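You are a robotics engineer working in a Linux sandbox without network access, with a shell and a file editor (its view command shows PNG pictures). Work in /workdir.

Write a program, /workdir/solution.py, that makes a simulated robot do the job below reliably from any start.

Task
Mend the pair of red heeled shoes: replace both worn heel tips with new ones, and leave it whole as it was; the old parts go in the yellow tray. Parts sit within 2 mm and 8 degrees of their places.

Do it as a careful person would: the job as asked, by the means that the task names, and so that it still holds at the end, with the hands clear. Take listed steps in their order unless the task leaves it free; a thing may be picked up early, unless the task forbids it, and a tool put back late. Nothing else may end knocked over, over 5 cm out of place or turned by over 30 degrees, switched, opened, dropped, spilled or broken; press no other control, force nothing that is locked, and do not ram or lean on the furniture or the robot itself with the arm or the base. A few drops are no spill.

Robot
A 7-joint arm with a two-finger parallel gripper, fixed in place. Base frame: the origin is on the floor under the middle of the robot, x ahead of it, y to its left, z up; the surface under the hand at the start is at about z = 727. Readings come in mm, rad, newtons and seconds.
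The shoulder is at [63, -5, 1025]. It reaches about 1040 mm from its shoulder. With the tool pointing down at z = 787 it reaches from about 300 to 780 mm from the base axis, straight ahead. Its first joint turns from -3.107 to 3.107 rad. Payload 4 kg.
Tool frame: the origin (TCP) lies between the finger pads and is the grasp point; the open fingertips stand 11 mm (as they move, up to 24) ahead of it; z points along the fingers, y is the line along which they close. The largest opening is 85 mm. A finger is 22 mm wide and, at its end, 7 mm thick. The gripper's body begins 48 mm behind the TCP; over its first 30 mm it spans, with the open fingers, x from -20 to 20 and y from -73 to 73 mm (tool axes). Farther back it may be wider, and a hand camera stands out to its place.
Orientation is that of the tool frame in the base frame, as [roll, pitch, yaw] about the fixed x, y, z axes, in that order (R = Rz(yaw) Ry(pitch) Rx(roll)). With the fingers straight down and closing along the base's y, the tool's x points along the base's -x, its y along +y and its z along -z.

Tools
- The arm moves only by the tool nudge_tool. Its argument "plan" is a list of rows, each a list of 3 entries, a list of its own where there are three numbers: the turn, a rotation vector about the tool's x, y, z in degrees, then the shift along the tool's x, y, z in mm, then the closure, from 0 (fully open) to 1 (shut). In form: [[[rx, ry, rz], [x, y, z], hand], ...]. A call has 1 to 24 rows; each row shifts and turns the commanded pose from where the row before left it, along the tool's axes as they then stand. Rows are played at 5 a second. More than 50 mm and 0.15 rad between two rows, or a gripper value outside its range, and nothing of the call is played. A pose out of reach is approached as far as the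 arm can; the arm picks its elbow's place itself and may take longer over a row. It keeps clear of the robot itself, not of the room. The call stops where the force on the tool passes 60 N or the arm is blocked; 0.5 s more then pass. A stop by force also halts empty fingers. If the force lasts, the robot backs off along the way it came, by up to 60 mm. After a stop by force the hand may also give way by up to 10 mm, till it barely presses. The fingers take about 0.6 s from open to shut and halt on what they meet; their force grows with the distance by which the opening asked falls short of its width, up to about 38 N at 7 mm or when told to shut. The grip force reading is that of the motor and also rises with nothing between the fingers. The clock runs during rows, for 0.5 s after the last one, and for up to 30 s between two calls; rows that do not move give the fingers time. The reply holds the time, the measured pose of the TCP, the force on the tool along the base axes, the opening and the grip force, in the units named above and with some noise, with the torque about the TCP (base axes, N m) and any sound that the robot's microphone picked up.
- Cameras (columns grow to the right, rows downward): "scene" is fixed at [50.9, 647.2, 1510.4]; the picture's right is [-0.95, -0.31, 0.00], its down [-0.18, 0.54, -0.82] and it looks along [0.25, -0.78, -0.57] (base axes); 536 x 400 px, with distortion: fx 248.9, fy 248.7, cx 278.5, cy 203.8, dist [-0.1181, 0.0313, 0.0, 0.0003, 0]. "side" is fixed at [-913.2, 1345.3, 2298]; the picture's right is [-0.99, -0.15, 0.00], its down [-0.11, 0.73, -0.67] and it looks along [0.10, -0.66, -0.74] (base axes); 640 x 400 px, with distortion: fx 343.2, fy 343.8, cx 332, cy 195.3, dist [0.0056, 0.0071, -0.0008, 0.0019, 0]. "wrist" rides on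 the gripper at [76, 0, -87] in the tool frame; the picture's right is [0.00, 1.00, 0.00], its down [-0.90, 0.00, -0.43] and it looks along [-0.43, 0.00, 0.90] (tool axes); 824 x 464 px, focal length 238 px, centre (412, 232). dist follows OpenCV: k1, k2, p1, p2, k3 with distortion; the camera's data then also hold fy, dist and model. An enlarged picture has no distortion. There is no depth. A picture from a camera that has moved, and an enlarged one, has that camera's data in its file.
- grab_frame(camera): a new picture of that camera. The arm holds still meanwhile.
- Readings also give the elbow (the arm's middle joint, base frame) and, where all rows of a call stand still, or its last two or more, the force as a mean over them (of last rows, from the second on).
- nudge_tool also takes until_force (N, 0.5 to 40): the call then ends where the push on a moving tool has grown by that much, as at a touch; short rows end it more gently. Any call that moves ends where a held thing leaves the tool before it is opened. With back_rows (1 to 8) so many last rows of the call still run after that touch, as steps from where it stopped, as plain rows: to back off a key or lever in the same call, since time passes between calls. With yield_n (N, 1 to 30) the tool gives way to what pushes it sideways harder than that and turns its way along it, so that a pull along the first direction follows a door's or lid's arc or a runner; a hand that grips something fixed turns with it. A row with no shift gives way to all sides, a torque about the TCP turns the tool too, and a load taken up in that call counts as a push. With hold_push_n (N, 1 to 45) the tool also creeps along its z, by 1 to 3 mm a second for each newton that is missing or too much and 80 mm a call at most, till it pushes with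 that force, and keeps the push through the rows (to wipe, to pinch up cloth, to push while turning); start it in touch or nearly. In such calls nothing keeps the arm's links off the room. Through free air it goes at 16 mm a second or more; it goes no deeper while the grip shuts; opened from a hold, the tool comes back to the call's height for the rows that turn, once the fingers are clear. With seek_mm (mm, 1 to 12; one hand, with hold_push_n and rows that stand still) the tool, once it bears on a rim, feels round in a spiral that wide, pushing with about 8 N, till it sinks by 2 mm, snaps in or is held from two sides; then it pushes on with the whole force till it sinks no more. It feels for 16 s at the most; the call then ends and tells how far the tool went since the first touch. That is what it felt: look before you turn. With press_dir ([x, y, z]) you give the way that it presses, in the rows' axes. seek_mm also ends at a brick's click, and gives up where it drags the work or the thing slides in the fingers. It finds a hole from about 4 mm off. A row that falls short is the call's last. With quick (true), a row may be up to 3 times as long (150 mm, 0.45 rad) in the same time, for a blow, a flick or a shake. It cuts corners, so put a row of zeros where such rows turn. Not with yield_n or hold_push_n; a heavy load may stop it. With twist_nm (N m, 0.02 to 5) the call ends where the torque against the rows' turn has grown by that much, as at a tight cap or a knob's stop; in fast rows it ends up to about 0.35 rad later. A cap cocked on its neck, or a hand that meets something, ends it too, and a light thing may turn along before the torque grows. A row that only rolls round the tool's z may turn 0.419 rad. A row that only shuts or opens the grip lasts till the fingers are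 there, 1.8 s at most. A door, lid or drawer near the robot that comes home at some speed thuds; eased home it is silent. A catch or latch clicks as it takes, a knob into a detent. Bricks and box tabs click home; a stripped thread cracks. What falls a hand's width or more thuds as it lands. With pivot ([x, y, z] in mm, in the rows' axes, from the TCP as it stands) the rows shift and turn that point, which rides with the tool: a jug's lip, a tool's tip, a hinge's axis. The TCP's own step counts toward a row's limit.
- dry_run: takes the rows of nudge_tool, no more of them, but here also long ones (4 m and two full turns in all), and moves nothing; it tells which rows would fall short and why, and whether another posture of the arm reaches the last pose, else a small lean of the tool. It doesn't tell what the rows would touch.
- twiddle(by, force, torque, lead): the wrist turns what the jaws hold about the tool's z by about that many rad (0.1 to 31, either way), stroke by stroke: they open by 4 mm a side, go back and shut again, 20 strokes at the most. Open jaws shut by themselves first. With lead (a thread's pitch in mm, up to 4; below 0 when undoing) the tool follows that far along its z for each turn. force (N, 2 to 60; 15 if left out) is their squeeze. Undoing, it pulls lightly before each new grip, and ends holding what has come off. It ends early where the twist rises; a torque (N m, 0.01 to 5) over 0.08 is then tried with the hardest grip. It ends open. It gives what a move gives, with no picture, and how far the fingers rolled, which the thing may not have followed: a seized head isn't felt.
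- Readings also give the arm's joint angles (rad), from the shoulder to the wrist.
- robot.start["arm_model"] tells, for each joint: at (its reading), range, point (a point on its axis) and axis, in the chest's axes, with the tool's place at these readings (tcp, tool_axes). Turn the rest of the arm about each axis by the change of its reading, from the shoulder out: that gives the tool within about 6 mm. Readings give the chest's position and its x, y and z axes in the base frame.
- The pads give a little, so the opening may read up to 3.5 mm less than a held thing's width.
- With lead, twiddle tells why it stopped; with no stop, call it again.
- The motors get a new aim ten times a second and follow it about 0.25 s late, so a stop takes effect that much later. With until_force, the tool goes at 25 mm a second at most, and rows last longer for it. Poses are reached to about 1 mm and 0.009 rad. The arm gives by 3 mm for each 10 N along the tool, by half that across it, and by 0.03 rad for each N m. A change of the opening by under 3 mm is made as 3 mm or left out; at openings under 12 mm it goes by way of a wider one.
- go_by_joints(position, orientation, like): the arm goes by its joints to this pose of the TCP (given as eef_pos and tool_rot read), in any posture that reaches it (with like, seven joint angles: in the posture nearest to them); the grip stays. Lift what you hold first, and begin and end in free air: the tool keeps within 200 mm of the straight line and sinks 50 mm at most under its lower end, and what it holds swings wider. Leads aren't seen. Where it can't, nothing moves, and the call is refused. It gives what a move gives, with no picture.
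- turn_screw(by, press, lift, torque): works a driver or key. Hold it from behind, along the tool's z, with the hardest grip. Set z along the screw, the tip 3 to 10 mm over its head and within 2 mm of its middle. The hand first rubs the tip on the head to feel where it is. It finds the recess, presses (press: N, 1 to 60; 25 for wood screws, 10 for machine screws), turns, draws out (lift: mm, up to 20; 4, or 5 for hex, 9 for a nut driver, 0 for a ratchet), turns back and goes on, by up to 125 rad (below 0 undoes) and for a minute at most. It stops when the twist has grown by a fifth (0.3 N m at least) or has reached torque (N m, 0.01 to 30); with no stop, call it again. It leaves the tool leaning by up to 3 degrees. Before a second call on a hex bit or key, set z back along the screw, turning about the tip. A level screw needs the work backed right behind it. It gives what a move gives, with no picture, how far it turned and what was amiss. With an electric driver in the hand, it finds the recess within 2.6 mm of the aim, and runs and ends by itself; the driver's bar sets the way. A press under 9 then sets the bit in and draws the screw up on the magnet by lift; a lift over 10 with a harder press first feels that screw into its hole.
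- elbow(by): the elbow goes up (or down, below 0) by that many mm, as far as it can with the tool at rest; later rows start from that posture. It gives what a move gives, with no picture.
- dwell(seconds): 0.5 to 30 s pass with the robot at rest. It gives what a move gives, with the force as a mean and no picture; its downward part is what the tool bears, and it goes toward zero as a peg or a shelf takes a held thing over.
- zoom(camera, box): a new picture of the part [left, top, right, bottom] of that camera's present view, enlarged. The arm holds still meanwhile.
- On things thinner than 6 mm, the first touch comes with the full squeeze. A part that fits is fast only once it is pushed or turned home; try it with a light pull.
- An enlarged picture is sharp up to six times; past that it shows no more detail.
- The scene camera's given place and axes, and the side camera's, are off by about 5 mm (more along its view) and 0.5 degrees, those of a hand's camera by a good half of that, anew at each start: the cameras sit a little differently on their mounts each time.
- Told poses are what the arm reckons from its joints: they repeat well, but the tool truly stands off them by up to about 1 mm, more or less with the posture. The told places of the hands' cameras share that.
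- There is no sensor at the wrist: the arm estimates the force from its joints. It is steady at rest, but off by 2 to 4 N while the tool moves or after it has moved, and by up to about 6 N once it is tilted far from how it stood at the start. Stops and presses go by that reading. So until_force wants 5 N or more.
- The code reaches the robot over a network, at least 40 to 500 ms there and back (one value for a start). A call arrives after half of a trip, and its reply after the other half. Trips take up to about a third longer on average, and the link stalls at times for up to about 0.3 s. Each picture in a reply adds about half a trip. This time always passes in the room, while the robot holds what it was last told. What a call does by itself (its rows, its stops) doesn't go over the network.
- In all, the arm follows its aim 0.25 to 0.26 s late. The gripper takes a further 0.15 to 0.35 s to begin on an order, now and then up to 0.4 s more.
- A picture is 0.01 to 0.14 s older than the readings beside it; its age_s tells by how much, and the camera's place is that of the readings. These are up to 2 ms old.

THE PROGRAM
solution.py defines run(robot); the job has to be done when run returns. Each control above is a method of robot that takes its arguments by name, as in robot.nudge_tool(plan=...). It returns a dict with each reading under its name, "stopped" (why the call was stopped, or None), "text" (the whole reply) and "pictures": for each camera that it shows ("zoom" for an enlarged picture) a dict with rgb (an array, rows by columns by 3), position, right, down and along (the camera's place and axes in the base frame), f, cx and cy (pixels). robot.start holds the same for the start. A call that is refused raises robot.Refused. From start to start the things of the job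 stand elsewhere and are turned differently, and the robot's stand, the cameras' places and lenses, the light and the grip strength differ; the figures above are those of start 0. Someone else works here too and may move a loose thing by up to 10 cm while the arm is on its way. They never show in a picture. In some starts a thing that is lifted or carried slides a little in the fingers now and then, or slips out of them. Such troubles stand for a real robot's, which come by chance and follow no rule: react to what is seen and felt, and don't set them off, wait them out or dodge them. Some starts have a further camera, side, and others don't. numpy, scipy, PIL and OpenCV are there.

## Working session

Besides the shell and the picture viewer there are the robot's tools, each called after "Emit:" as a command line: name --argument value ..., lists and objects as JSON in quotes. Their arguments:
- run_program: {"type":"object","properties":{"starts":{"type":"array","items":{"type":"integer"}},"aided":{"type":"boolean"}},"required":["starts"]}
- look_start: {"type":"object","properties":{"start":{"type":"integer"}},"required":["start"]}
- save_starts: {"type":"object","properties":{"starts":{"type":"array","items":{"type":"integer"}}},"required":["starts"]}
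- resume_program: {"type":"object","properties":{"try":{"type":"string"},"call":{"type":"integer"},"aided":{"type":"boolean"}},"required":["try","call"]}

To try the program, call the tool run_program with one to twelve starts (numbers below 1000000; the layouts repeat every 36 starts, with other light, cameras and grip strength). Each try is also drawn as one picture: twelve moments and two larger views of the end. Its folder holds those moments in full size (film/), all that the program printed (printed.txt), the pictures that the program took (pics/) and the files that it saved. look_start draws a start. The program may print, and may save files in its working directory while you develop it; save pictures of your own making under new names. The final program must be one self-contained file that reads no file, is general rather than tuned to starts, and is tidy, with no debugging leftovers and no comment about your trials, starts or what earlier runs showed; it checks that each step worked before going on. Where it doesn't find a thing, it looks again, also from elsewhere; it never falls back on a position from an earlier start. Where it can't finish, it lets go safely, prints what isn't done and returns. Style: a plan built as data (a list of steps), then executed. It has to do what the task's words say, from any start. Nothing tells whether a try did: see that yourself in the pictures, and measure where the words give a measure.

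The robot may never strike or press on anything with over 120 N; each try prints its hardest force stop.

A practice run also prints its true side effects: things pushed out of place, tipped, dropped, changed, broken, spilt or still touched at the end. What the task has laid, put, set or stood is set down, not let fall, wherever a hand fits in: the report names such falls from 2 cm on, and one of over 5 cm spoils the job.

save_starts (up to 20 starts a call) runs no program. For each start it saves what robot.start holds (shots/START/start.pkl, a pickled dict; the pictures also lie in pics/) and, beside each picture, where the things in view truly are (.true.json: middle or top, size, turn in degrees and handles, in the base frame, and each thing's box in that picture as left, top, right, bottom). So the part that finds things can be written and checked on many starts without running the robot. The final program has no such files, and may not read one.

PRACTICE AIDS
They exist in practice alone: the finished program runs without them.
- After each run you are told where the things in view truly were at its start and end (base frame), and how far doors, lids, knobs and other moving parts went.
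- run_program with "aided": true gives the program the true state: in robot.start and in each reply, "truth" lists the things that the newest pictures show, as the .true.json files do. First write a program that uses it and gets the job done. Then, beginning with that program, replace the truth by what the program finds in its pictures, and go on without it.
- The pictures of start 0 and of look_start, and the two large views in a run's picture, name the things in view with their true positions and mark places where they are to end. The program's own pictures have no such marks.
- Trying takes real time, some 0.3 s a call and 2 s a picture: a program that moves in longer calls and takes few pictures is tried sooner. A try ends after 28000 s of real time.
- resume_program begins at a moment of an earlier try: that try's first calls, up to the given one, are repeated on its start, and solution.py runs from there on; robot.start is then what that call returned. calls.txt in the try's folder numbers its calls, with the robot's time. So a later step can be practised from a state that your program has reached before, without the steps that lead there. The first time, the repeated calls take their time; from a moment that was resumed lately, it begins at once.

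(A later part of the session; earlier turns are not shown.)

```bash
cd /workdir && cat src/g_job.py
```

```text
# ---------------------------------------------------------------- the job

MODELS = {WORN: worn_tip_edges, NEW: new_tip_edges}
LOOKOUTS = [(70, 200), (-65, 0), (140, 170), (70, -200), (-40, 220), (-40, -220), (140, -170), (60, 0), (60, -360),
            (-40, 450), (140, 290)]
FREE_OPENING = 56.0


class Job:
    """The steps of the repair, and what is known so far about the things on the bench."""

    def __init__(self, robot):
        self.arm = Arm(robot)
        self.eye = Eye(robot, self.arm)
        self.sketches = {kind: Sketches(model) for kind, model in MODELS.items()}
        self.bench = self.tray = self.held = self.lost_at = self.pale = None
        self.seats, self.heels, self.clicked, self.loose = {}, {}, set(), []

    # -------- moving about

    def room(self, without=None, with_tips=True):
        others = [(tip.frame, TIP) for tip in self.loose if with_tips and tip is not without]
        others += [(self.seats[side], TIP) for side, state in self.heels.items() if state != BARE and side != without]
        return Room(self.bench, others + ([] if self.tray is None else [(self.tray.frame, TRAY)]))

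    def planner(self, without=None):
        return Planner(self.arm, self.room(without))

    def check_grip(self):
        if self.held and self.arm.width < self.held.width - 4:
            self.arm.grip()
            if self.arm.width < 5:
                kind, self.held, self.lost_at = self.held.kind, None, self.arm.tool[:3, 3]
                raise Mishap(f"a {kind} tip slipped out of the fingers")
            self.held.width = self.arm.width

    def check(self, arrived):
        """Raise a mishap if the held tip is gone or the arm did not get there."""
        reason = self.arm.stopped or "out of reach"
        self.check_grip()
        if not arrived:
            raise Mishap(f"the arm did not get through ({reason})")

    def rise(self):
        if self.arm.tool[2, 3] < self.bench[2, 3] + TRAVEL_HEIGHT - 10:
            self.check(self.arm.through(self.planner().way_up(self.arm.tool)[1:]))

    def off_the_wall(self, tool):
        """The pose, drawn back to where the hand has room to turn."""
        excess = apply(inverse(self.bench), tool[:3, 3])[0] - 60
        return self.arm.nearest(shifted(tool, -max(excess, 0) * self.bench[:3, 0]))

    def travel(self, goal):
        """Go over everything to a pose at travel height."""
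        self.rise()
        if self.arm.elbow_sag() > 80:
            self.arm.move_elbow(self.arm.elbow_sag() - 15)
        if self.arm.elbow_sag() > 80 or self.arm.wrist_is_flipped():
            self.stretch()
        if abs(self.arm.turn_to(goal)) > 0.3:
            for stop in (self.off_the_wall(self.arm.tool), self.off_the_wall(goal)):
                if apart(stop, self.arm.tool)[0] > 5 or apart(stop, self.arm.tool)[1] > 0.3:
                    self.check(self.arm.swing(stop))
        if apart(goal, self.arm.tool)[0] > 3 or apart(goal, self.arm.tool)[1] > 0.025:
            self.check(self.arm.swing(goal))

    def stretch(self):
        """High up and away from the bench, bring the arm back into its usual posture."""
        bearing = self.arm.posture(self.bench @ pose(axes=DOWN))[0]
        place = self.arm.shoulder * (1, 1, 0) + 380 * rot(bearing * Z) @ X + (self.bench[2, 3] + 340) * Z
        self.check(self.arm.line(pose(place, self.arm.aim[:3, :3])))
        self.arm.regain_posture(pose(place, hand_axes(bearing)))
        self.check(not self.arm.stopped)

    def approach(self, tool):
        """Go to the last stop before this pose."""
        way = self.planner().way_up(tool)[:2:-1]
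        self.travel(way[0])
        self.check(self.arm.through(way[1:]))

    def look_from(self, x, y):
        """Bring the camera over this point of the bench, or as near as the arm gets."""
        place = apply(self.bench, (min(x, 150) - 76, y, TRAVEL_HEIGHT))
        self.travel(self.arm.nearest(pose(place, hand_axes(heading(self.bench)))))

    # -------- looking

    def find_shoes(self):
        """Look round for the two heels, then measure them from close by."""
        self.arm.open_to(FREE_OPENING)
        for bearing in (0.15, 0.8, -0.6, 1.4, -1.2):
            out = rot(bearing * Z) @ X
            place = self.arm.shoulder * (1, 1, 0) + 330 * out + (BENCH_HEIGHT + 370) * Z
            self.check(self.arm.swing(pose(place, hand_axes(bearing, 0.4 * np.cross(out, Z)))))
            self.eye.calibrate()
            for guess in bench_guesses(self.eye.whole(), 3):
                seats = {side: seat_of(guess, side) for side in (LEFT, RIGHT)}
                view = self.eye.close_up([seat[:3, 3] for seat in seats.values()], 32)
                seats = {side: find_upright(view, plate_edges, seat, 8, 0.16) for side, seat in seats.items()}
                if min(agreement(view, plate_edges, seat) for seat in seats.values()) > 0.5:
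                    if self.measure_shoes(bench_under(seats)):
                        return
                    break
        raise Trouble("the shoes are not in sight")

    def measure_shoes(self, bench):
        views = {LEFT: [], RIGHT: []}
        seats = {side: seat_of(bench, side) for side in views}
        for y, height in ((0, 280), (60, TRAVEL_HEIGHT), (-60, TRAVEL_HEIGHT)):
            self.check(self.arm.swing(self.arm.nearest(pose(apply(bench, (-50, y, height)), hand_axes(heading(bench))))))
            for side, seat in seats.items():
                views[side].append(self.eye.close_up(seat[:3, 3], 30))
                seats[side] = find_upright(views[side][-1], plate_edges, seat, 4, 0.08)
                if agreement(views[side][-1], plate_edges, seats[side]) < 0.62:
                    return False
        self.seats = {side: fit(views[side], plate_edges, seat, UPRIGHT, (1.5, 1, 0.7)) for side, seat in seats.items()}
        self.bench = bench_under(self.seats)
        self.seats = {side: seat_of(self.bench, side) for side in views}
        self.pale = min(face_tone(views[side][-1], seat) for side, seat in self.seats.items())
        self.heels = {side: self.read_heel(side, views[side][-1])[0] for side in views}
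        return True

    def read_heel(self, side, view=None):
        """What is on a heel, and the pose of the tip that is there or belongs there."""
        seat = self.seats[side]
        view = view or self.eye.close_up(seat[:3, 3], 32)
        bare = find_upright(view, bare_heel_edges, seat, 3, 0, 1.5)
        if agreement(view, bare_heel_edges, bare, (MARK,)) > 0.55:
            return BARE, bare
        _, tip = scan(view, new_tip_edges, shifted(seat, 5 * Z), lattice((X, Y, Z), (1, 1, 6), 1.0))
        tip = fit([view], new_tip_edges, tip, (2, 2, 4, 0.03, 0.03, 0.1), (1.5, 1, 0.7, 0.5))
        if agreement(view, new_tip_edges, tip, (MARK,)) > 0.6:
            return NEW, tip
        return WORN, seat

    def inspect_heel(self, side):
        self.look_from(35, side * HEEL_GAP / 2)
        self.heels[side], tip = self.read_heel(side)
        return tip

    def locate_tray(self):
        """Find the tray, look at it from straight above, and return that picture."""
        last = (20, -200) if self.tray is None else apply(inverse(self.bench), self.tray.frame[:3, 3])[:2]
        for spot in [last] + sorted(LOOKOUTS, key=lambda other: np.linalg.norm(np.subtract(other, last))):
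            for _ in range(3):
                self.look_from(*spot)
                view = self.eye.whole()
                tray = find_tray(view, Room(self.bench))
                if tray is None:
                    break
                spot, before = apply(inverse(self.bench), tray.frame[:3, 3])[:2], spot
                if tray.share > 0.7 and np.linalg.norm(spot - before) < 30:
                    self.tray = tray
                    return view
        raise Trouble("the yellow tray is not in sight")

    def is_scrapped(self, tip):
        return tip.kind == WORN and is_over(self.tray, tip.frame[:3, 3])

    def examine(self, kind, point, least=0.66, expected=()):
        """Take a close picture of this point; returns the tip of this kind that lies there, or None."""
        view = self.eye.close_up(point, 42)
        frame = find_tip(view, self.room(with_tips=False), self.sketches[kind], point, expected)
        found = Tip(kind, frame, agreement(view, MODELS[kind], frame))
        lowest = apply(frame, TIP_HULL)[:, 2].min() - self.bench[2, 3]
        if found.quality < least or not -8 < lowest < 32 or (face_tone(view, frame) > self.pale - 0.45) != (kind == WORN):
            return None
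        self.loose = [tip for tip in self.loose if apart(tip.frame, frame)[0] > 16] + [found]
        return found

    def examine_again(self, tip, least):
        self.loose.remove(tip)
        return self.examine(tip.kind, apply(tip.frame, Sketches.MIDDLE), least, [tip.frame])

    def tips_in_view(self, view, kind, least, wanted):
        """Examine the likely spots of one picture in turn, and yield the tips that are found."""
        seen = []
        for score, point in tip_spots(view, Room(self.bench), kind):
            if score > least and wanted(point) and all(np.linalg.norm(point - other) > 22 for other in seen):
                tip = self.examine(kind, point)
                if tip:
                    seen.append(tip.frame[:3, 3])
                    yield tip

    def search(self, kind):
        """Go over the bench for a tip of this kind that is still to be dealt with, first quickly, then with care."""
        known = [tip.frame[:3, 3] for tip in reversed(self.loose) if tip.kind == kind and not self.is_scrapped(tip)]
        hints = [self.planner().lookout(pose(point)) for point in [self.lost_at] + known if point is not None]
        self.loose = [tip for tip in self.loose if tip.kind != kind or self.is_scrapped(tip)]
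        for least, sure in ((0.28, 0.8), (0.14, 0.72)):
            for spot in hints + LOOKOUTS:
                self.look_from(*spot)
                middle = apply(self.bench, (*spot, 0))
                for tip in self.tips_in_view(self.eye.whole(), kind, least, lambda p: np.linalg.norm(p - middle) < 260):
                    if not self.is_scrapped(tip):
                        tip = self.look_closely(tip, sure)
                        if tip:
                            return tip
        raise Trouble(f"no loose {kind} tip is in sight")

    def look_closely(self, tip, sure):
        """Measure a loose tip, and any next to it, from where nothing hides it."""
        self.look_from(*self.planner().lookout(tip.frame))
        tip = self.examine_again(tip, sure)
        for score, point in tip_spots(self.eye.whole(), Room(self.bench), NEW) if tip else ():
            if score > 0.28 and 25 < np.linalg.norm(point - apply(tip.frame, Sketches.MIDDLE)) < 110:
                self.examine(NEW, point)
        return tip if tip in self.loose else None

    def measure_held(self):
        """Look how the tip sits in the fingers now."""
        view = self.eye.close_up(apply(self.arm.tool @ inverse(self.held.grasp), Sketches.MIDDLE), 30)
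        tool = self.eye.tool_of(view)
        frame, quality = find_held(view, MODELS[self.held.kind], tool, tool @ inverse(self.held.grasp))
        if quality < 0.5:
            return False
        self.held.grasp, self.held.width = inverse(frame) @ tool, self.arm.width
        return True

    def count_in_tray(self, most):
        view = self.locate_tray()
        self.loose = [tip for tip in self.loose if tip.kind != WORN]
        return len(list(itertools.islice(self.tips_in_view(view, WORN, 0.15, lambda p: is_over(self.tray, p)), most)))

    # -------- handling

    def close_on(self, kind, frame, tool):
        """Move in from the last stop and grip."""
        opening = self.arm.width
        self.check(self.arm.through(self.planner().way_up(tool)[3:1:-1]))
        self.arm.feel(tool, 9)
        if apart(self.arm.tool, tool)[0] > 2.5:
            raise Mishap("the fingers met something on the way in")
        self.arm.grip()
        if self.arm.width < 5:
            self.arm.open_to(opening)
            raise Mishap("the fingers closed on nothing")
        self.held = Hold(kind, inverse(frame) @ self.arm.tool, self.arm.width)

    def pick_up(self, tip, seat=None):
        """Grip and lift a loose tip, with a last look at it from just above."""
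        for _ in range(3):
            planned, choice = tip.frame, self.planner(tip).grasp_for(tip.frame, seat)
            if choice.tool is None:
                raise Trouble(f"the fingers have no room round the {tip.kind} tip")
            gap, turn = apart(self.arm.tool, choice.tool)
            if gap > 45 or turn > 0.15:
                self.rise()
                self.arm.set_opening(choice.opening)
                self.approach(choice.tool)
            self.lost_at = planned[:3, 3]
            tip = self.examine_again(tip, 0.55)
            if tip and np.less(apart(tip.frame, planned), (4, 0.15)).all():
                break
            if not tip or tip.quality < 0.72:
                raise Mishap("the tip is no longer where it lay")
        else:
            raise Mishap("the tip's pose stays uncertain")
        tools = [blend(choice.tool, tip.frame @ inverse(planned) @ choice.tool, share) for share in (1, 0.7, 0.35)]
        tool = next((tool for tool in tools if self.room(tip).clearance([tool], choice.opening) > -0.4), choice.tool)
        self.arm.open_to(choice.opening)
        self.close_on(tip.kind, tip.frame, tool)
        self.loose.remove(tip)
        self.lost_at = None
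        self.check(self.arm.through(self.planner().way_up(self.arm.tool)[1:4], 8))
        self.measure_held()

    def set_down(self, choice):
        """From the last stop, lower the held tip onto its place, let go and leave."""
        def lowest():
            return apply(choice.tool @ inverse(self.held.grasp), TIP_HULL)[:, 2].min()

        planned = lowest()
        self.measure_held()
        tool = shifted(choice.tool, max(planned - lowest(), 0) * Z)
        self.check(self.arm.line(self.planner().way_up(tool)[2]))
        self.arm.feel(shifted(tool, -Z), 8)
        self.check_grip()
        if apart(self.arm.tool, tool)[0] > 12:
            self.arm.line(self.planner().way_up(tool)[3])
            raise Mishap("the tip met something on the way down")
        self.loose.append(Tip(self.held.kind, self.arm.tool @ inverse(self.held.grasp)))
        self.held = None
        self.arm.open_to(choice.opening)
        self.rise()

    def lay_aside(self, seat=None):
        """Lay the held tip on an open part of the bench, as near to tread up as can be."""
        planner = self.planner()
        choice = planner.place_on_bench(self.held, self.tray, seat)
        if choice.tool is None:
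            raise Trouble("there is no room to lay the tip down")
        stops = planner.low_way(planner.way_up(choice.tool)[3], self.held)
        if stops:
            self.check(self.arm.through(stops, 15))
        else:
            self.approach(choice.tool)
        self.set_down(choice)

    def pull_off(self, side):
        """Grip the worn tip on a heel and pull it straight up."""
        seat = self.seats[side]
        choice = self.planner(side).grasp_to_pull(seat)
        if choice.tool is None:
            raise Trouble("the heel is out of reach")
        self.arm.set_opening(choice.opening)
        self.approach(choice.tool)
        self.close_on(WORN, seat, choice.tool)
        pulled = self.arm.tug()
        if not pulled and self.arm.width > 5:
            self.arm.move_elbow(-120)  # with the elbow out, the shoulder has more force to spare
            pulled = self.arm.tug()
        if not pulled or self.arm.width < 5:
            self.held, self.lost_at = None, seat[:3, 3]
            self.arm.open_to(FREE_OPENING)
            self.inspect_heel(side)
            raise Mishap("the worn tip did not come off in the fingers")
        self.heels[side] = BARE

    def put_in_tray(self):
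        taken = [tip.frame for tip in self.loose if is_over(self.tray, tip.frame[:3, 3])]
        for trusted in (False, False, True):
            choice = self.planner().place_in_tray(self.tray.frame, self.held, taken)
            if choice.tool is None:
                raise Trouble("the tray is out of reach")
            self.approach(choice.tool)
            if trusted or tray_misfit(self.eye.whole(), self.tray) < 0.13:
                break
            self.locate_tray()
        self.set_down(choice)

    def take_new_tip(self, seat):
        """Get a new tip into the fingers so that it can go on this seat."""
        for _ in range(6):
            if self.held and self.held.kind == NEW and self.planner().can_seat(seat, self.held.grasp, self.held.width):
                return
            if self.held:
                self.lay_aside(seat)
            self.pick_up(self.search(NEW), seat)
        raise Mishap("the new tip does not sit right in the fingers")

    def insert(self, side):
        """Put the held tip's pins into the heel's holes, push it home and let go."""
        over = self.seats[side] @ self.held.grasp
        back = unit(over[:3, 0] * (1, 1, 0))
        self.travel(self.planner().way_up(shifted(over, -35 * back))[-1])
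        state, seat = self.read_heel(side)
        if state != BARE:
            self.heels[side] = state
            raise Mishap("the heel is not bare")
        if not self.measure_held() or not self.planner().can_seat(seat, self.held.grasp, self.held.width):
            self.lay_aside(seat)
            raise Mishap("the new tip has shifted in the fingers")
        home = seat @ self.held.grasp
        self.check(self.arm.through([shifted(home, 40 * Z), shifted(home, 15 * Z)], 10))
        self.arm.seek(-Z, 40, 4)
        self.check_grip()
        self.note_click(side)
        if side not in self.clicked and self.arm.tool[2, 3] - home[2, 3] > 9.5:
            self.arm.line(shifted(self.arm.tool, 15 * Z), 5)
            raise Mishap("the pins missed the holes")
        self.held, self.heels[side] = None, NEW
        self.arm.open_to(self.arm.width + 12)
        self.rise()

    def note_click(self, side):
        if any("snap" in sound or "click" in sound for sound in self.arm.sounds):
            self.clicked.add(side)

    def press_home(self, side):
        """Press on the tread with shut fingers."""
        choice = self.planner(side).pose_to_press(self.seats[side])
        if choice.tool is None:
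            raise Trouble("the heel is out of reach")
        self.arm.grip()
        self.approach(choice.tool)
        self.arm.line(shifted(choice.tool, -2 * Z), 4, until_force=7)
        self.arm.press(50)
        self.note_click(side)
        self.rise()

    # -------- steps

    def remove_worn_tip(self, side):
        if self.tray is None:
            self.locate_tray()
        if self.heels[side] == WORN and not self.held:
            self.pull_off(side)
        self.scrap_worn_tips()

    def scrap_worn_tips(self):
        """See to it that every worn tip that is off its heel lies in the tray."""
        due = sum(state != WORN for state in self.heels.values())
        if self.held and self.held.kind == NEW:
            self.lay_aside()
        while self.held or self.count_in_tray(due) < due:
            if not self.held:
                self.pick_up(self.search(WORN))
            self.put_in_tray()

    def fit_new_tip(self, side):
        if self.heels[side] == WORN:
            raise Trouble("the worn tip is still on the heel")
        if self.heels[side] == BARE:
            self.take_new_tip(self.seats[side])
            self.insert(side)
        if self.heels[side] == NEW and side not in self.clicked:
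            self.press_home(side)
        tip = self.inspect_heel(side)
        if self.heels[side] != NEW or apart(tip, self.seats[side])[0] > 2.5:
            self.clicked.discard(side)
            self.lost_at = tip[:3, 3]
            raise Mishap("the new tip does not sit on the heel")

    def clear_hands(self):
        if self.held:
            self.lay_aside()
        if self.bench is not None:
            self.arm.set_opening(FREE_OPENING)
            self.travel(self.arm.nearest(pose(apply(self.bench, (-70, 0, 280)), hand_axes(heading(self.bench)))))


PLAN = [
    ("find the shoes", Job.find_shoes, ()),
    ("move the left worn tip to the tray", Job.remove_worn_tip, (LEFT,)),
    ("move the right worn tip to the tray", Job.remove_worn_tip, (RIGHT,)),
    ("fit a new tip on the left heel", Job.fit_new_tip, (LEFT,)),
    ("fit a new tip on the right heel", Job.fit_new_tip, (RIGHT,)),
    ("see that the worn tips are still in the tray", Job.scrap_worn_tips, ()),
    ("take the hand clear", Job.clear_hands, ()),
]
ATTEMPTS = 8


def attempt(job, step, arguments):
    """Do a step, trying again after mishaps; returns why it is not done, or None."""
    for _ in range(ATTEMPTS):
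        try:
            return step(job, *arguments)
        except (Mishap, job.arm.robot.Refused) as mishap:
            reason = str(mishap)
            print(f"Trying again: {reason}.")
        except Trouble as trouble:
            return str(trouble)
    return reason


def run(robot):
    job = Job(robot)
    undone = []
    for name, step, arguments in PLAN:
        reason = attempt(job, step, arguments)
        if reason:
            undone.append(f"Not done: {name} ({reason}).")
        if job.bench is None:
            break
    print("\n".join(undone) or "Both heels have new tips, and the worn ones are in the yellow tray.")
```

```bash
cd /workdir && cat src/f_plan.py src/d_space.py
```

```text
# ---------------------------------------------------------------- planning

@dataclass(eq=False)
class Choice:
    """A pose for the tool to grip or let go in, with the tip's width there and the opening of the fingers round it."""
    cost: float
    tool: np.ndarray = None
    width: float = None
    opening: float = None

    def __lt__(self, other):
        return self.cost < other.cost


NO_CHOICE = Choice(np.inf)


class Planner:
    """Chooses grasps and places that the arm reaches and the hand has room for."""

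    def __init__(self, arm, room, failed=()):
        self.arm, self.room, self.failed = arm, room, failed

    def way_up(self, tool):
        """Poses from this one up to the travel height, first sliding out along the pads."""
        out = unit(Z - tool[2, 1] * tool[:3, 1])
        poses = [shifted(tool, step * out) for step in (0, 12, 24, 36)]
        start = poses[-1]
        rise = max(self.room.bench[2, 3] + TRAVEL_HEIGHT - start[2, 3], 0)
        return poses + [self.arm.within_reach(shifted(start, share * rise * Z)) for share in (0.25, 0.5, 0.75, 1)]

    def low_way(self, goal, hold):
        """Stops by which the held tip gets to this pose close over the bench, or None if there is no room for that."""
        here = self.arm.tool
        corners = pose(goal[:3, 3], here[:3, :3]), pose(here[:3, 3], goal[:3, :3])
        for lift, corner in itertools.product((0, 25, 50), corners if abs(self.arm.turn_to(goal)) < 2 else ()):
            stops = [shifted(stop, lift * Z) for stop in (here, corner, goal)] + [goal]
            poses = straight([here] + stops, 12)
            hull = np.vstack([apply(tool @ inverse(hold.grasp), TIP_HULL[::3]) for tool in poses])
            if (self.room.distance(hull, 4) >= 4 and self.room.clearance(poses, hold.width, 1) >= 0
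                    and all(self.strain(tool) < np.inf for tool in poses)):
                return stops
        return None

    def strain(self, tool):
        """How awkward a pose is for the arm; infinite where it is out of reach."""
        tool = shifted(tool, 30 * Z)
        spare = self.arm.spare_reach(tool)
        elbow, roll, bend, twist = self.arm.posture(tool)[3:]
        if spare < 0 or elbow > 2.4 or bend > MOST_BEND or np.linalg.norm(self.arm.to_wrist(tool)[:2]) < 230:
            return np.inf
        straightness = np.clip(1 - np.sin(bend) * np.cos(roll) / 0.3, 0, 1)
        return (lean_of(tool) / 0.7) ** 2 + 3 * max(abs(twist) - 2.3, 0) + max(30 - spare, 0) / 30 + 4 * straightness

    def lookout(self, tip):
        """The point of the bench from above which the camera sees this tip best."""
        bench, outline = self.room.bench, apply(tip, TIP_PLATE[::5])
        x, y, _ = apply(inverse(bench), tip[:3, 3])

        def cost(spot):
            hidden = 1 - in_sight(apply(bench, (*spot, TRAVEL_HEIGHT + 87)), outline, bench, TALL).mean()
            return 400 * hidden + np.hypot(spot[0] - x - 20, spot[1] - y)

        return min(((min(x + dx, 150), y + dy) for dx in range(-70, 81, 30) for dy in range(-120, 121, 30)), key=cost)

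    def best(self, options, later=lambda tool, note: 0.0):
        """Of (cost, tool, width, note), the cheapest with room for the hand; later adds a cost that is slow to work out."""
        choice = NO_CHOICE
        for cost, tool, width, note in sorted(options, key=lambda option: option[0] + (lean_of(option[1]) / 0.7) ** 2):
            if cost + (lean_of(tool) / 0.7) ** 2 >= choice.cost:
                break
            cost += self.strain(tool) + 4 * sum(np.less(apart(tool, other), (25, 0.35)).all() for other in self.failed)
            if cost >= choice.cost or self.room.clearance([tool], width, 0) < -0.7:
                continue
            for play, extra in ((12, 0.0), (7, 0.8), (4, 3.0)):
                if cost + extra < choice.cost and self.room.clearance([tool], width + play, 0) >= 0:
                    spare = self.room.clearance([shifted(tool, 4 * Z)] + self.way_up(tool)[1:], width + play)
                    total = cost + extra + 3 * (1 - spare / 6) ** 2
                    if spare >= 0 and total < choice.cost:
                        choice = min(choice, Choice(total + later(tool, note), tool, width, width + play))
        return choice

    def can_seat(self, seat, grasp, width):
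        tool = seat @ grasp
        return (np.abs(grasp[:2, 1]).max() > 0.98 and overhang(grasp, width) < 4 and lean_of(grasp) < 0.72
                and self.strain(tool) < np.inf and self.room.clearance([shifted(tool, 6 * Z)], width + 12) >= 0)

    def grasp_to_pull(self, seat):
        """A grasp on the tip on a heel; far off, the hand leans so that the shoulder has less of the arm to bear."""
        def burden(tool):
            span = np.linalg.norm(self.arm.to_wrist(tool)[:2]) + np.linalg.norm((tool[:3, 3] - self.arm.shoulder)[:2])
            return max(span - 1050, 0) / 15

        return self.best([(cost + burden(seat @ grasp), seat @ grasp, width, None) for grasp, width, cost in square_grasps()])

    def pose_to_press(self, seat):
        """A pose in which the shut fingers stand on the tread."""
        place = seat[:3, 3] + finger_reach(0) * Z
        return self.best([(0.0, pose(place, hand_axes(heading(seat) + quarter * np.pi / 2)), 0, None) for quarter in range(4)])

    def grasp_to_seat(self, tip, seat):
        """A grasp with which the tip can go straight onto the heel."""
        return self.best([(cost + self.strain(seat @ grasp), tip @ grasp, width, (grasp, width))
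                          for grasp, width, cost in square_grasps()
                          if lean_of(tip @ grasp) < MOST_LEAN and abs((tip @ grasp)[2, 1]) < 0.3],
                         lambda tool, hold: 0.0 if self.can_seat(seat, *hold) else np.inf)

    def grasp_to_move(self, tip, righting, step):
        """Any grasp that lifts the tip; with righting, one that gets it nearer to lying tread up."""
        return self.best([(cost + righting * (8 + laying), tip @ grasp, width, None)
                          for grasp, width, cost, laying in all_grasps(tuple(np.round(tip[2, :3] * 20)), step)
                          if lean_of(tip @ grasp) < MOST_LEAN])

    def grasp_for(self, tip, seat, thorough=True):
        """The next grasp for a tip that is bound for this seat, or for the tray if there is none."""
        choice = NO_CHOICE if seat is None else self.grasp_to_seat(tip, seat)
        if choice.cost > 10:
            choice = min(choice, self.grasp_to_move(tip, seat is not None, 15))
        if thorough and choice.cost > (6 if seat is None else 14):
            choice = min(choice, self.grasp_to_move(tip, seat is not None, 7.5))
        return choice

    def open_spots(self, near, tray):
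        """The roomiest points of the bench, each with a cost."""
        spots = []
        for x, y in itertools.product(range(-60, 151, 30), range(-360, 301, 30)):
            spot = apply(self.room.bench, (x, y, 0))
            ring = circle(spot + 7 * Z, 42, 24, 0)[:, :3]
            if self.room.distance(np.vstack([ring, (ring + spot + 7 * Z) / 2]), 3) >= 3 and not is_over(tray, spot):
                headroom = self.room.distance((spot + 110 * Z)[None], 100)
                spots.append(((100 - headroom) / 15 + np.linalg.norm((spot - near)[:2]) / 150, spot))
        return sorted(spots, key=lambda entry: entry[0])[:25]

    def place_on_bench(self, hold, tray, seat):
        """Where to lay the held tip so that it can be taken up well again, as the tool's pose there."""
        postures = list(ways_to_lay(hold.grasp, hold.width)) + [(DOWN @ hold.grasp[:3, :3].T, 40.0)]
        options = []
        for (spot_cost, spot), (axes, cost) in itertools.product(self.open_spots(self.arm.tool[:3, 3], tray), postures):
            place = spot + drop_height(axes, hold.grasp, hold.width) * Z
            for yaw in np.arange(12) * np.pi / 6:
                tool = stood_on(place, rot(yaw * Z) @ axes) @ hold.grasp
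                options.append((spot_cost + cost + 0.2 * apart(tool, self.arm.tool)[1], tool, hold.width, cost))

        def sequel(tool, expected):
            retaking = self.grasp_for(tool @ inverse(hold.grasp), seat, False).cost
            return np.clip(retaking - expected - 2, 0, 7) + (0 if self.low_way(self.way_up(tool)[3], hold) else 1.5)

        return self.best(options, sequel)

    def place_in_tray(self, tray, hold, taken):
        """A spot on the tray's floor, apart from the tips already there, as the tool's pose."""
        grasp, width, options = hold.grasp, hold.width, []
        for x, y, quarter, lean in itertools.product((-30, 0, 30), (-14, 0, 14), range(4), (0, 0.15, 0.3, 0.45, 0.6)):
            spot = apply(tray, (x, y, TRAY_FLOOR + 1))
            crowding = sum(max(55 - np.linalg.norm((spot - other[:3, 3])[:2]), 0) for other in taken) / 10
            axes = hand_axes(heading(tray) + quarter * np.pi / 2, lean * unit(np.cross(spot - self.arm.shoulder, Z)))
            tip = stood_on(spot, axes @ grasp[:3, :3].T)
            tool = tip @ grasp
            tool = shifted(tool, max(spot[2] + 3 - apply(tool, hand_skin(round(width) + 12)[0][0])[:, 2].min(), 0) * Z)
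            cost = crowding + abs(y) / 20 + (x == 0) + 0.3 * apart(tool, self.arm.tool)[1] + 4 * (1 - abs(tip[2, 2]))
            options.append((cost, tool, width, None))
        return self.best(options)


# ---------------------------------------------------------------- room to move
# Boxes are (x0, x1, y0, y1, z0, z1); drums are (radius, z0, z1).

BENCH_TOP = (-118, 210, -450, 1200, -40, 0)
SHOE = [(-31, 45, -33, 33, 0, 100), (-24, 22, -25, 25, 0, 114), (-17, 17, -17, 17, 0, TREAD_HEIGHT - THICK),
        (45, 70, -35, 35, 0, 126), (70, 100, -40, 40, 0, 148), (100, 205, -45, 45, 0, 154)]
FIXTURES = {
    "bench": [BENCH_TOP],
    "walls": [(241, 600, -900, 1200, -40, 900), (-400, 600, -900, -450, -40, 900)],
    "window frame": [(212, 241, 280, 1200, -40, 900), (212, 241, -900, -280, -40, 900)],
    "stand": [(-43, 196, -106, 106, 0, 8), (130, 147, -103, 103, 0, 156)],
    "shoes": [np.add(box, np.array([0, 0, 1, 1, 0, 0]) * side * HEEL_GAP / 2) for box in SHOE for side in (1, -1)],
    "block": [(-43, 87, 147, 194, 0, 14.5)],
    "stud rack": [(-73, -39, 295, 622, 0, 14.5), (-66, -46, 305, 612, 0, 30)],
    "boot": [(46, 155, 321, 592, 0, 8), (62, 136, 322, 590, 0, 145), (44, 150, 345, 565, 0, 145)],
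    "poster": [(10, 212, 620, 1200, 0, 420)],
}
TALL = [box for boxes in FIXTURES.values() for box in boxes if box[5] > 50]
DARK = FIXTURES["stand"] + FIXTURES["boot"] + FIXTURES["stud rack"]
TRAY_HALF, TRAY_RIM, TRAY_FLOOR = (65, 55), 28.0, 4.0
TRAY = [(-65, 65, -55, 55, 0, TRAY_FLOOR), (-65, -60, -55, 55, 0, TRAY_RIM), (60, 65, -55, 55, 0, TRAY_RIM),
        (-65, 65, -55, -50, 0, TRAY_RIM), (-65, 65, 50, 55, 0, TRAY_RIM)]
TIP = [(-RADIUS, RADIUS, -RADIUS, RADIUS, -THICK, 0), (-10, 10, -2, 2, -PIN_END, 0)]
HAND_BOXES = [(-28, 28, -38, 38, -85, -62), (30, 100, -22, 22, -125, -80), (40, 85, -48, 48, -175, -130),
              (-66, -30, -20, 20, -128, -82)]
HAND_DRUMS = [(39, -150, -85), (47, -360, -150)]
TRAVEL_HEIGHT = 215.0

TIP_PLATE = np.vstack([d_outline(RADIUS)[0] + h * Z for h in np.linspace(-THICK, 0, 7)]
                      + [[(RADIUS, y, h)] for y in (-RADIUS, RADIUS) for h in np.linspace(-THICK, 0, 7)])
TIP_HULL = np.vstack([TIP_PLATE] + [circle((x, 0, -PIN_END + 0.3), 1.5, 6, 0)[:, :3] for x in (-PIN_X, PIN_X)])


def box_skin(box, spacing):
    ticks = [np.linspace(a, b, int(np.ceil((b - a) / spacing)) + 1) for a, b in np.reshape(box, (3, 2))]
    points = np.stack(np.meshgrid(*ticks), -1).reshape(-1, 3)
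    return points[(np.isclose(points, box[0::2]) | np.isclose(points, box[1::2])).any(1)]


@functools.cache
def hand_skin(width):
    """Groups of points on the hand, in the tool's frame, each with the margin that it must keep."""
    face, end = width / 2, finger_reach(width)
    knuckle = min(68, 54 + 0.5 * width)
    pad = box_skin((-11, 11, face, face + 7, end - 24, end), 4)
    links = np.vstack([box_skin(box, 10) for box in (
        (-8, 8, face + 7, face + 13, end - 40, end - 11), (-14, 14, face, face + 18, end - 48, end - 36),
        (-19.5, 19.5, face - 4, face + 32, end - 62, end - 44), (-19.5, 19.5, 20, knuckle, -88, -58),
        (-19.5, 19.5, face, (face + 32 + knuckle) / 2, -58, end - 62))])
    body = np.vstack([box_skin(box, 16) for box in HAND_BOXES]
                     + [circle(z * Z, radius, 16, 0)[:, :3] for radius, low, high in HAND_DRUMS
                        for z in np.linspace(low, high, 8)])
    mirror = np.array([1, -1, 1])
    return [(np.vstack([pad, pad * mirror]), 0.8), (np.vstack([links, links * mirror]), 2.5), (body, 4.0)]


class Room:
    """What stands about, as groups of boxes that each have a frame."""

    def __init__(self, bench, others=()):
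        self.bench = bench
        groups = [(bench, sum(FIXTURES.values(), []))] + list(others)
        self.groups = [(inverse(frame), np.array(boxes, float)[:, 0::2], np.array(boxes, float)[:, 1::2])
                       for frame, boxes in groups]

    def distance(self, points, most):
        """The least distance from these points to anything, up to most."""
        for into, low, high in self.groups:
            local = apply(into, points)
            near = ((local.max(0) > low - most) & (local.min(0) < high + most)).all(1)
            if near.any():
                gaps = np.maximum(np.maximum(low[near, None] - local, local - high[near, None]), 0)
                most = min(most, np.sqrt((gaps ** 2).sum(2).min()))
        return most

    def clearance(self, tools, width, enough=6.0):
        """The room that the hand has to spare at these poses, up to enough; below 0 it has too little."""
        for points, margin in hand_skin(round(width)):
            for tool in tools:
                enough = min(enough, self.distance(apply(tool, points), enough + margin + 0.1) - margin)
                if enough < -0.7:
                    return enough
        return enough


def in_sight(eye, points, frame, boxes):
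    """Which points none of these boxes hides from the eye."""
    start, ends = apply(inverse(frame), eye), apply(inverse(frame), points)
    clear = np.ones(ends.shape[:-1], bool)
    ray = np.where(np.abs(ends - start) < 1e-6, 1e-6, ends - start)
    for box in boxes:
        near, far = (box[0::2] - start) / ray, (box[1::2] - start) / ray
        clear &= np.maximum(np.minimum(near, far).max(-1), 0) > np.minimum(np.maximum(near, far).min(-1), 1)
    return clear


# ---------------------------------------------------------------- grasps
# A grasp is the tool's pose in the tip's frame, with the width between the pads and a cost.

MOST_LEAN = np.radians(58)

# Axes in which a tip may be let go, each with a cost: best are those that leave the tread up.
POSTURES = ([(rot(side * tilt * X), cost) for side in (-1, 1)
             for tilt, cost in ((0.61, 0.5), (1.05, 2.5), (1.3, 5.0), (1.53, 9.0), (1.68, 13.0))]
            + [(rot(tilt * Y), cost) for tilt, cost in ((0, 0.0), (0.98, 4.0), (1.53, 10.0), (1.68, 14.0), (np.pi, 24.0))])


def lean_of(tool):
    """The angle between the fingers and straight down."""
    return np.arccos(max(min(-tool[2, 2], 1.0), -1.0))


def square_grasps():
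    """Grasps flat on two opposite walls of the plate that leave its underside free."""
    for quarter, pitch in itertools.product(range(4), np.radians(np.arange(-35, 36, 5))):
        axes = hand_axes(quarter * np.pi / 2) @ rot(pitch * Y)
        depth = min(7.5, 10.5 - 11 * abs(np.sin(pitch)))
        pad_end = np.array([0 if quarter % 2 else 3, 0, -depth])
        yield pose(pad_end - finger_reach(2 * RADIUS) * axes[:, 2], axes), 2 * RADIUS, (pitch / 0.3) ** 2


def rough_grasps(up, step):
    """Grasps in any direction, step degrees apart, that hold the plate by friction, for a tip with this side up."""
    offsets = np.array(list(itertools.product(np.arange(-9, 10, 3), np.arange(-2, 18, 1.0))))
    lanes = [np.abs(offsets[:, 0] - x) < 4 for x in (-6, 0, 6)] if step < 15 else [True]
    for spin, roll, pitch in np.radians(list(itertools.product(np.arange(0, 360, step), np.arange(-30, 31, step),
                                                               np.arange(-180, 180, step)))):
        axes = hand_axes(spin) @ rot(roll * X) @ rot(pitch * Y)
        down = -up @ axes
        if down[2] < np.cos(MOST_LEAN):
            continue
        local = (TIP_PLATE + THICK / 2 * Z) @ axes
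        low, high = local[:, 1].min(), local[:, 1].max()
        touches = [local[np.abs(local[:, 1] - side) < 0.25][:, ::2] for side in (low, high)]
        skew = np.linalg.norm(touches[0][:, None] - touches[1], axis=2).min() / (high - low)
        if skew > 0.5:
            continue
        hold = np.min([np.minimum(11 - np.abs(t[:, 0] - offsets[:, :1]), offsets[:, 1:] - t[:, 1]).max(1)
                       for t in touches], 0)
        sink = offsets @ down[::2] + 11 * abs(down[0]) + (high - low + 22) / 2 * abs(down[1])
        slanted = 0.5 * (abs(np.sin(2 * spin)) + abs(roll) / 0.4)
        for least, lane in itertools.product((2.5, 3.5, 4.5, 6.0), lanes):
            firm = (hold >= least) & lane
            if firm.any():
                x, z = offsets[np.argmin(np.where(firm, sink + 0.05 * np.abs(offsets[:, 0]), np.inf))]
                place = axes @ (x, (low + high) / 2, z - finger_reach(high - low)) - THICK / 2 * Z
                yield pose(place, axes), high - low, 6 * skew + 20 * max(skew - 0.3, 0) + slanted + 30 / least ** 2


def overhang(grasp, width):
    """How far the pads stand out below the plate."""
    corners = [(x, y * width / 2, finger_reach(width)) for x in (-11, 11) for y in (-1, 1)]
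    return -THICK - apply(grasp, corners)[:, 2].min()


def stood_on(place, axes):
    """The pose in which a tip with these axes stands on this point."""
    hull = TIP_HULL @ axes.T
    return pose(place - np.append((hull.min(0) + hull.max(0))[:2] / 2, hull[:, 2].min()), axes)


def drop_height(axes, grasp, width):
    """How far above a flat top a tip with these axes has to be let go for the open fingers to stay clear of it."""
    corners = [(x, y * (width / 2 + 11), finger_reach(width)) for x in (-11, 11) for y in (-1, 1)]
    return max(2 - apply(stood_on(0 * Z, axes) @ grasp, corners)[:, 2].min(), 1.5)


def ways_to_lay(grasp, width):
    """The postures in which a tip can be laid down from this grasp, each with its cost."""
    for axes, cost in POSTURES:
        if lean_of(axes @ grasp[:3, :3]) < MOST_LEAN and drop_height(axes, grasp, width) < 7:
            yield axes, cost + 0.6 * (drop_height(axes, grasp, width) - 1.5)


@functools.cache
def all_grasps(up, step):
    """Grasps for a tip with this side up, each with a further cost for the best way to lay it down."""
    return [(grasp, width, cost, min((extra + (lean_of(axes @ grasp[:3, :3]) / 0.8) ** 2
                                      for axes, extra in ways_to_lay(grasp, width)), default=25))
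            for grasp, width, cost in itertools.chain(rough_grasps(unit(np.array(up)), step), square_grasps())]
```

```bash
cd /workdir && cat src/b_vision.py
```

```text
# ---------------------------------------------------------------- pictures

class View:
    """A picture with its camera's pose; mount corrects the told pose."""

    def __init__(self, picture, mount=np.eye(4)):
        axes = np.array([picture["right"], picture["down"], picture["along"]], float).T
        self.frame = pose(picture["position"], rot(rotvec(axes))) @ mount
        self.eye = self.frame[:3, 3]
        self.f = picture["f"]
        self.centre = np.array([picture["cx"], picture["cy"]]) - 0.5
        self.rgb = np.ascontiguousarray(picture["rgb"])
        self.size = np.array(self.rgb.shape[1::-1])

    def tone(self):
        """Log colours, in which dark and bright things show alike contrast."""
        return np.log(cv2.GaussianBlur(self.rgb.astype(np.float32), (0, 0), 1.0) + 12)

    def project(self, points):
        local = (points - self.eye) @ self.frame[:3, :3]
        return self.centre + self.f * local[..., :2] / np.maximum(local[..., 2:], 1e-3)

    def scale(self, point):
        """Pixels per mm at this point."""
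        return self.f / max((point - self.eye) @ self.frame[:3, 2], 1e-3)

    def inside(self, pixels, margin=0):
        return ((pixels >= margin) & (pixels <= self.size - 1 - margin)).all(-1)

    def read(self, image, pixels):
        grid = np.clip(pixels, -1e4, 1e4).astype(np.float32)
        return cv2.remap(image, grid, None, cv2.INTER_LINEAR, borderMode=cv2.BORDER_REPLICATE)

    def patch(self, points, spacing):
        """Log colours on a grid of points that lie so many mm apart, and where it is in view."""
        pixels = self.project(points)
        middle = points[points.shape[0] // 2, points.shape[1] // 2]
        blur = 0.35 * spacing * min(self.scale(middle), 20)
        image = np.log(cv2.GaussianBlur(self.rgb.astype(np.float32), (0, 0), max(blur, 0.5)) + 12)
        return self.read(image, pixels), self.inside(pixels)


def plane_grid(frame, xs, ys):
    gx, gy = np.meshgrid(xs, ys, indexing="ij")
    return apply(frame, np.stack([gx, gy, 0 * gx], -1))


def peaks(score, size, count):
    """Indices of the highest local maxima."""
    found = np.argwhere(score == ndimage.maximum_filter(score, size))
    return found[np.argsort(-score[tuple(found.T)])[:count]]


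# ---------------------------------------------------------------- edge models
# A model maps the eye's place (in the thing's frame) to rows of edge samples:
# point, tangent, polarity (1: brighter on the left, seen from outside; 0: either)
# and the part that the sample belongs to.

OUTLINE, CREASE, MARK, PIN = range(4)


def edge_rows(points, tangents, polarity, part):
    rows = np.empty((len(points), 8))
    rows[:, :3], rows[:, 3:6], rows[:, 6], rows[:, 7] = points, tangents, polarity, part
    return rows


def segment(a, b, count, polarity=0, part=MARK):
    a, b = np.array(a, float), np.array(b, float)
    return edge_rows(a + np.outer((np.arange(count) + 0.5) / count, b - a), unit(b - a), polarity, part)


def circle(centre, radius, count, polarity):
    angle = np.arange(count) * 2 * np.pi / count
    out = np.stack([np.cos(angle), np.sin(angle), 0 * angle], -1)
    return edge_rows(centre + radius * out, np.cross(Z, out), polarity, MARK)


def d_outline(radius):
    """Points round the D, anticlockwise, with their outward normals."""
    angle = np.linspace(np.pi / 2, 3 * np.pi / 2, 26)
    arc = np.stack([np.cos(angle), np.sin(angle), 0 * angle], -1)
    side = np.linspace(2, radius - 1.5, 7)[:, None] * X
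    front = np.linspace(1.5 - radius, radius - 1.5, 16)[:, None] * Y
    points = np.vstack([radius * arc, side - radius * Y, front + radius * X, side[::-1] + radius * Y])
    return points, np.vstack([arc, [-Y] * 7, [X] * 16, [Y] * 7])


RIM, RIM_OUT = d_outline(RADIUS - BEVEL)
RIBS = np.vstack([segment((x + s * RIB_WIDTH / 2, -s * RIB_HALF, 0), (x + s * RIB_WIDTH / 2, s * RIB_HALF, 0), 6, 1)
                  for x in RIB_X for s in (1, -1)]
                 + [segment((x + s * 0.1, s * RIB_HALF, 0), (x - s * 0.1, s * RIB_HALF, 0), 1, 1)
                    for x in RIB_X for s in (1, -1)])


def over_plate(points, margin=0.0):
    x, y = points[..., 0], points[..., 1]
    return (np.hypot(np.minimum(x, 0), y) < RADIUS + margin) & (x < RADIUS + margin)


def plate_edges(eye):
    """The plate's silhouette, and the creases between faces that are both in sight."""
    rows = []
    tangent = np.cross(Z, RIM_OUT)
    for height, normal in ((-BEVEL, Z), (BEVEL - THICK, -Z)):
        points = RIM + height * Z
        sight = unit(eye - points)
        face, wall = sight @ normal > 0, (sight * RIM_OUT).sum(1) > 0
        graze = unit(np.cross(tangent, sight))
        graze *= np.sign((graze * (RIM_OUT + normal)).sum(1))[:, None]
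        crease = face & wall
        points = points + BEVEL * np.where(crease[:, None], unit(RIM_OUT + normal), graze)
        rows.append(edge_rows(points, tangent, 0, np.where(crease, CREASE, OUTLINE))[face | wall])
    sight = unit(eye)
    across = unit(np.cross(Z, sight))
    count = int(round(4 * np.hypot(*sight[:2])))
    for out in (across, -across):
        corner = (RADIUS - BEVEL) * (out if out[0] < 0 else X + np.sign(out[1]) * Y) + BEVEL * out
        rows.append(segment(corner - Z, corner - (THICK - 1) * Z, count, 0, OUTLINE))
    return np.vstack(rows)


def pin_edges(eye):
    """Those flanks of the pins that the plate does not hide."""
    sight = unit(eye)
    across = unit(np.cross(Z, sight)) * PIN_RADIUS
    count = int(round(4 * np.hypot(*sight[:2])))
    rows = np.vstack([segment(x * X + s * across - (THICK + 1) * Z, x * X + s * across - (PIN_END - 2) * Z, count, 0, PIN)
                      for x in (-PIN_X, PIN_X) for s in (-1, 1)])
    if eye[2] > -THICK:
        sight = eye - rows[:, :3]
        rows = rows[~over_plate(rows[:, :3] + sight * (-THICK - rows[:, 2:3]) / sight[:, 2:], 1.0)]
    return rows


def worn_tip_edges(eye):
    return np.vstack([plate_edges(eye), pin_edges(eye)])


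def new_tip_edges(eye):
    ribs = RIBS if unit(eye)[2] > 0.3 else RIBS[:0]
    return np.vstack([worn_tip_edges(eye), ribs])


def bare_heel_edges(eye):
    """The heel's face, in the frame of the tip that belongs on it."""
    rows = plate_edges(eye + THICK * Z)
    rows = np.vstack([rows[rows[:, 2] > -2]] + [circle(x * X, HOLE_RADIUS, 24, -1) for x in (-PIN_X, PIN_X)])
    rows[:, 2] -= THICK
    return rows


def pad_edges(width):
    """The pale flanks of both finger pads, in the tool's frame."""
    low, high = finger_reach(width) - 37.5, finger_reach(width) - 4
    rows = []
    for side in (-1, 1):
        near, far = sorted(side * (width / 2 + np.array([1.55, 6.75])))
        rows += [segment((11, far, low + 1), (11, far, high), 14, 1),
                 segment((11, near, high), (11, near, low + 1), 14, 1),
                 segment((11, near + 0.8, low), (11, far - 0.8, low), 8, 1)]
    return np.vstack(rows)


# ---------------------------------------------------------------- model fitting

def edge_probe(view, frame, rows, reach):
    """Look across each model edge, up to reach mm, for the nearest strong edge in the picture.

    Returns the points, their normals in the picture, and the offsets (mm) and strengths found.
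    """
    points = apply(frame, rows[:, :3])
    scale = view.scale(points.mean(0))
    pixels = view.project(points)
    along = unit(view.project(points + 0.1 * rows[:, 3:6] @ frame[:3, :3].T) - pixels)
    left = np.stack([along[:, 1], -along[:, 0]], -1)
    pitch = max(reach * scale / 12, 0.7)
    count = int(np.ceil(reach * scale / pitch)) + 1
    steps = np.arange(-count, count + 1) * pitch
    line = pixels[:, None] + steps[:, None] * left[:, None]
    profile = sum(view.read(view.tone, line + k * 0.4 * scale * along[:, None]) for k in (-1, 0, 1)) / 3
    slope = ndimage.gaussian_filter1d(profile, max(0.12 * scale / pitch, 0.6), axis=1, order=1) * scale / pitch
    signed = np.maximum(slope.mean(2) * rows[:, 6:7], 0)
    strength = np.where(rows[:, 6:7] != 0, signed, np.sqrt((slope ** 2).mean(2)))
    before, here, after = strength[:, :-2], strength[:, 1:-1], strength[:, 2:]
    merit = np.where((here > before) & (here >= after), here / (here + 0.25), 0)
    best = np.argmax(merit * np.exp(-(steps[1:-1] / scale / reach) ** 2), 1)
    before, here, after, merit = (a[np.arange(len(rows)), best] for a in (before, here, after, merit))
    fine = np.clip(0.5 * (before - after) / np.minimum(before - 2 * here + after, -1e-6), -0.5, 0.5)
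    return points, left * (1 / scale), (steps[1:-1][best] + fine * pitch) / scale, merit * view.inside(pixels, 2)


UPRIGHT = (5, 5, 8, 0.001, 0.001, 0.2)  # the slack of a thing that cannot tilt


def nudged(frame, step):
    """The frame shifted by step[:3] and turned about its origin by step[3:], in base axes."""
    return pose(frame[:3, 3] + step[:3], rot(step[3:]) @ frame[:3, :3])


def fit(views, model, frame, slack, reaches):
    """Refine a pose so that the model's edges meet those in the pictures.

    slack: how far the first guess may be off, as three shifts and three turns in
    base axes, or as a matrix whose rows are the restraints.
    """
    guess = frame
    restraint = np.diag(1 / np.array(slack, float)) if np.ndim(slack) == 1 else slack
    for reach in reaches:
        slopes, offsets, weights = [], [], []
        for view in views:
            rows = model(apply(inverse(frame), view.eye))
            points, normal, offset, merit = edge_probe(view, frame, rows, reach)
            pixels = view.project(points)
            shift = np.stack([((view.project(points + 0.01 * axis) - pixels) * normal).sum(1) * 100
                              for axis in (X, Y, Z)], -1)
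            slopes.append(np.hstack([shift, np.cross(points - frame[:3, 3], shift)]))
            offsets.append(offset)
            weights.append(merit * np.where(rows[:, 7] == CREASE, 0.3, 1))
        slopes, offsets, weights = np.vstack(slopes), np.hstack(offsets), np.hstack(weights)
        gone = np.hstack([frame[:3, 3] - guess[:3, 3], rotvec(frame[:3, :3] @ guess[:3, :3].T)])
        step = np.zeros(6)
        for width in (1.0, 0.5, 0.3):
            spread = max(width * reach, 0.15)
            weight = weights / (1 + ((offsets - slopes @ step) / spread) ** 2) ** 2 / max(0.5 * reach, 0.4) ** 2
            step = np.linalg.solve(slopes.T @ (slopes * weight[:, None]) + restraint.T @ restraint,
                                   slopes.T @ (weight * offsets) - restraint.T @ restraint @ gone)
        frame = nudged(frame, step)
    return frame


def agreement(view, model, frame, parts=(OUTLINE, MARK, PIN)):
    """How well the picture bears out the model's edges, from 0 to 1."""
    rows = model(apply(inverse(frame), view.eye))
    rows = rows[np.isin(rows[:, 7], parts)]
    if not len(rows):
        return 0.0
    _, _, offset, merit = edge_probe(view, frame, rows, 1.0)
    return float(np.mean(np.minimum(merit * 2.5, 1) * np.exp(-(offset / 0.45) ** 2)))


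def scan(view, model, frame, shifts, tolerance=0.6):
    """The best of many shifts of a pose, and how strong the edges under the model are there."""
    rows = model(apply(inverse(frame), view.eye))
    rows = rows[rows[:, 7] != CREASE]
    points = apply(frame, rows[:, :3])
    scale = view.scale(points.mean(0))
    along = unit(view.project(points + 0.1 * rows[:, 3:6] @ frame[:3, :3].T) - view.project(points))
    across = tolerance * scale * np.stack([along[:, 1], -along[:, 0]], -1)
    soft = cv2.GaussianBlur(view.tone, (0, 0), 0.5 * tolerance * scale)
    pixels = view.project(points + shifts[:, None])
    step = view.read(soft, pixels + across) - view.read(soft, pixels - across)
    step = np.where(rows[:, 6] != 0, step.mean(2) * rows[:, 6], np.sqrt((step ** 2).mean(2)))
    score = (step / (np.abs(step) + 0.12) * view.inside(pixels)).mean(1)
    return score.max(), shifted(frame, shifts[np.argmax(score)])


def lattice(axes, spans, step):
    """Shifts that fill a box along the given axes (rows)."""
    return np.array(list(itertools.product(*[np.arange(-s, s + 0.01, step) for s in spans]))) @ np.array(axes)


def frame_along(z_axis):
    x_axis = unit(np.cross(Y if abs(z_axis[1]) < 0.9 else X, z_axis))
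    return np.array([x_axis, np.cross(z_axis, x_axis), z_axis]).T


class Sketches:
    """A tip's edge directions as seen from every side, for finding it in any posture."""

    HALF, PLAY = 27, 12
    MIDDLE = -THICK / 2 * Z
    TILTS = ((0, 0.9, 6), (0.9, 2.0, 6), (2.0, 2.85, 2), (2.85, np.pi, 4))  # from, to, and guesses in that range

    def __init__(self, model, sides=170, spins=32):
        self.model, self.axes = model, []
        side = 2 * self.HALF + 1
        cells, values = [], []
        for k in range(sides):
            height, angle = 1 - (2 * k + 1) / sides, k * np.pi * (3 - np.sqrt(5))
            toward = np.append(np.sqrt(1 - height ** 2) * np.array([np.cos(angle), np.sin(angle)]), height)
            rows = model(self.MIDDLE + 250 * toward)
            weight = np.array([1, 0.3, 0.7, 0.7])[rows[:, 7].astype(int)]
            weight /= np.sqrt(100 * weight.sum())
            for spin in np.arange(spins) * 2 * np.pi / spins:
                axes = rot(spin * Z) @ frame_along(toward).T
                points, tangents = (rows[:, :3] - self.MIDDLE) @ axes.T, rows[:, 3:6] @ axes.T
                spot = np.round(points[:, :2] * 250 / (250 - points[:, 2:])).astype(int) + self.HALF
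                cell = 2 * (spot[:, 0] * side + spot[:, 1])
                twice = 2 * np.arctan2(tangents[:, 1], tangents[:, 0])
                cells.append(np.hstack([cell, cell + 1]))
                values.append(np.hstack([-weight * np.cos(twice), -weight * np.sin(twice)]))
                self.axes.append(axes)
        self.axes = np.array(self.axes)
        starts = np.cumsum([0] + [len(c) for c in cells])
        self.bank = sparse.csr_matrix((np.hstack(values).astype(np.float32), np.hstack(cells), starts),
                                      (len(cells), 2 * side * side))

    def guesses(self, view, near):
        """The likeliest poses of a tip about this point, some for each way that it may lie."""
        facing = pose(near, frame_along(unit(view.eye - near)))
        span = np.arange(-self.HALF - self.PLAY, self.HALF + self.PLAY + 0.1, 0.5)
        tone, _ = view.patch(plane_grid(facing, span, span), 0.5)
        dx, dy = (ndimage.gaussian_filter(tone, (0.8, 0.8, 0), order) * 2 for order in ((1, 0, 0), (0, 1, 0)))
        field = np.stack([(dx * dx - dy * dy).mean(2), 2 * (dx * dy).mean(2)], -1)
        field /= (dx * dx + dy * dy).mean(2)[..., None] + 0.07 ** 2
        field = cv2.GaussianBlur(field, (0, 0), 1.3)[::2, ::2]
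        side = 2 * self.HALF + 1
        offsets = [(i, j) for i in range(0, 2 * self.PLAY + 1) for j in range(i % 2, 2 * self.PLAY + 1, 2)]
        windows = np.stack([field[i:i + side, j:j + side].ravel() for i, j in offsets], 1)
        axes = facing[:3, :3] @ self.axes
        tilt, score = np.arccos(np.clip(axes[:, 2, 2], -1, 1)), self.bank @ windows
        ranking = np.argsort(-score.max(1))
        for least, most, count in self.TILTS:
            found = []
            for k in ranking[(least <= tilt[ranking]) & (tilt[ranking] <= most)]:
                middle = apply(facing, np.append(np.array(offsets[score[k].argmax()]) - self.PLAY, 0))
                guess = pose(middle - axes[k] @ self.MIDDLE, axes[k])
                if not any(gap < 3 and turn < 0.33 for gap, turn in (apart(guess, other) for other in found)):
                    found.append(guess)
                if len(found) == count:
                    break
            yield from found
```

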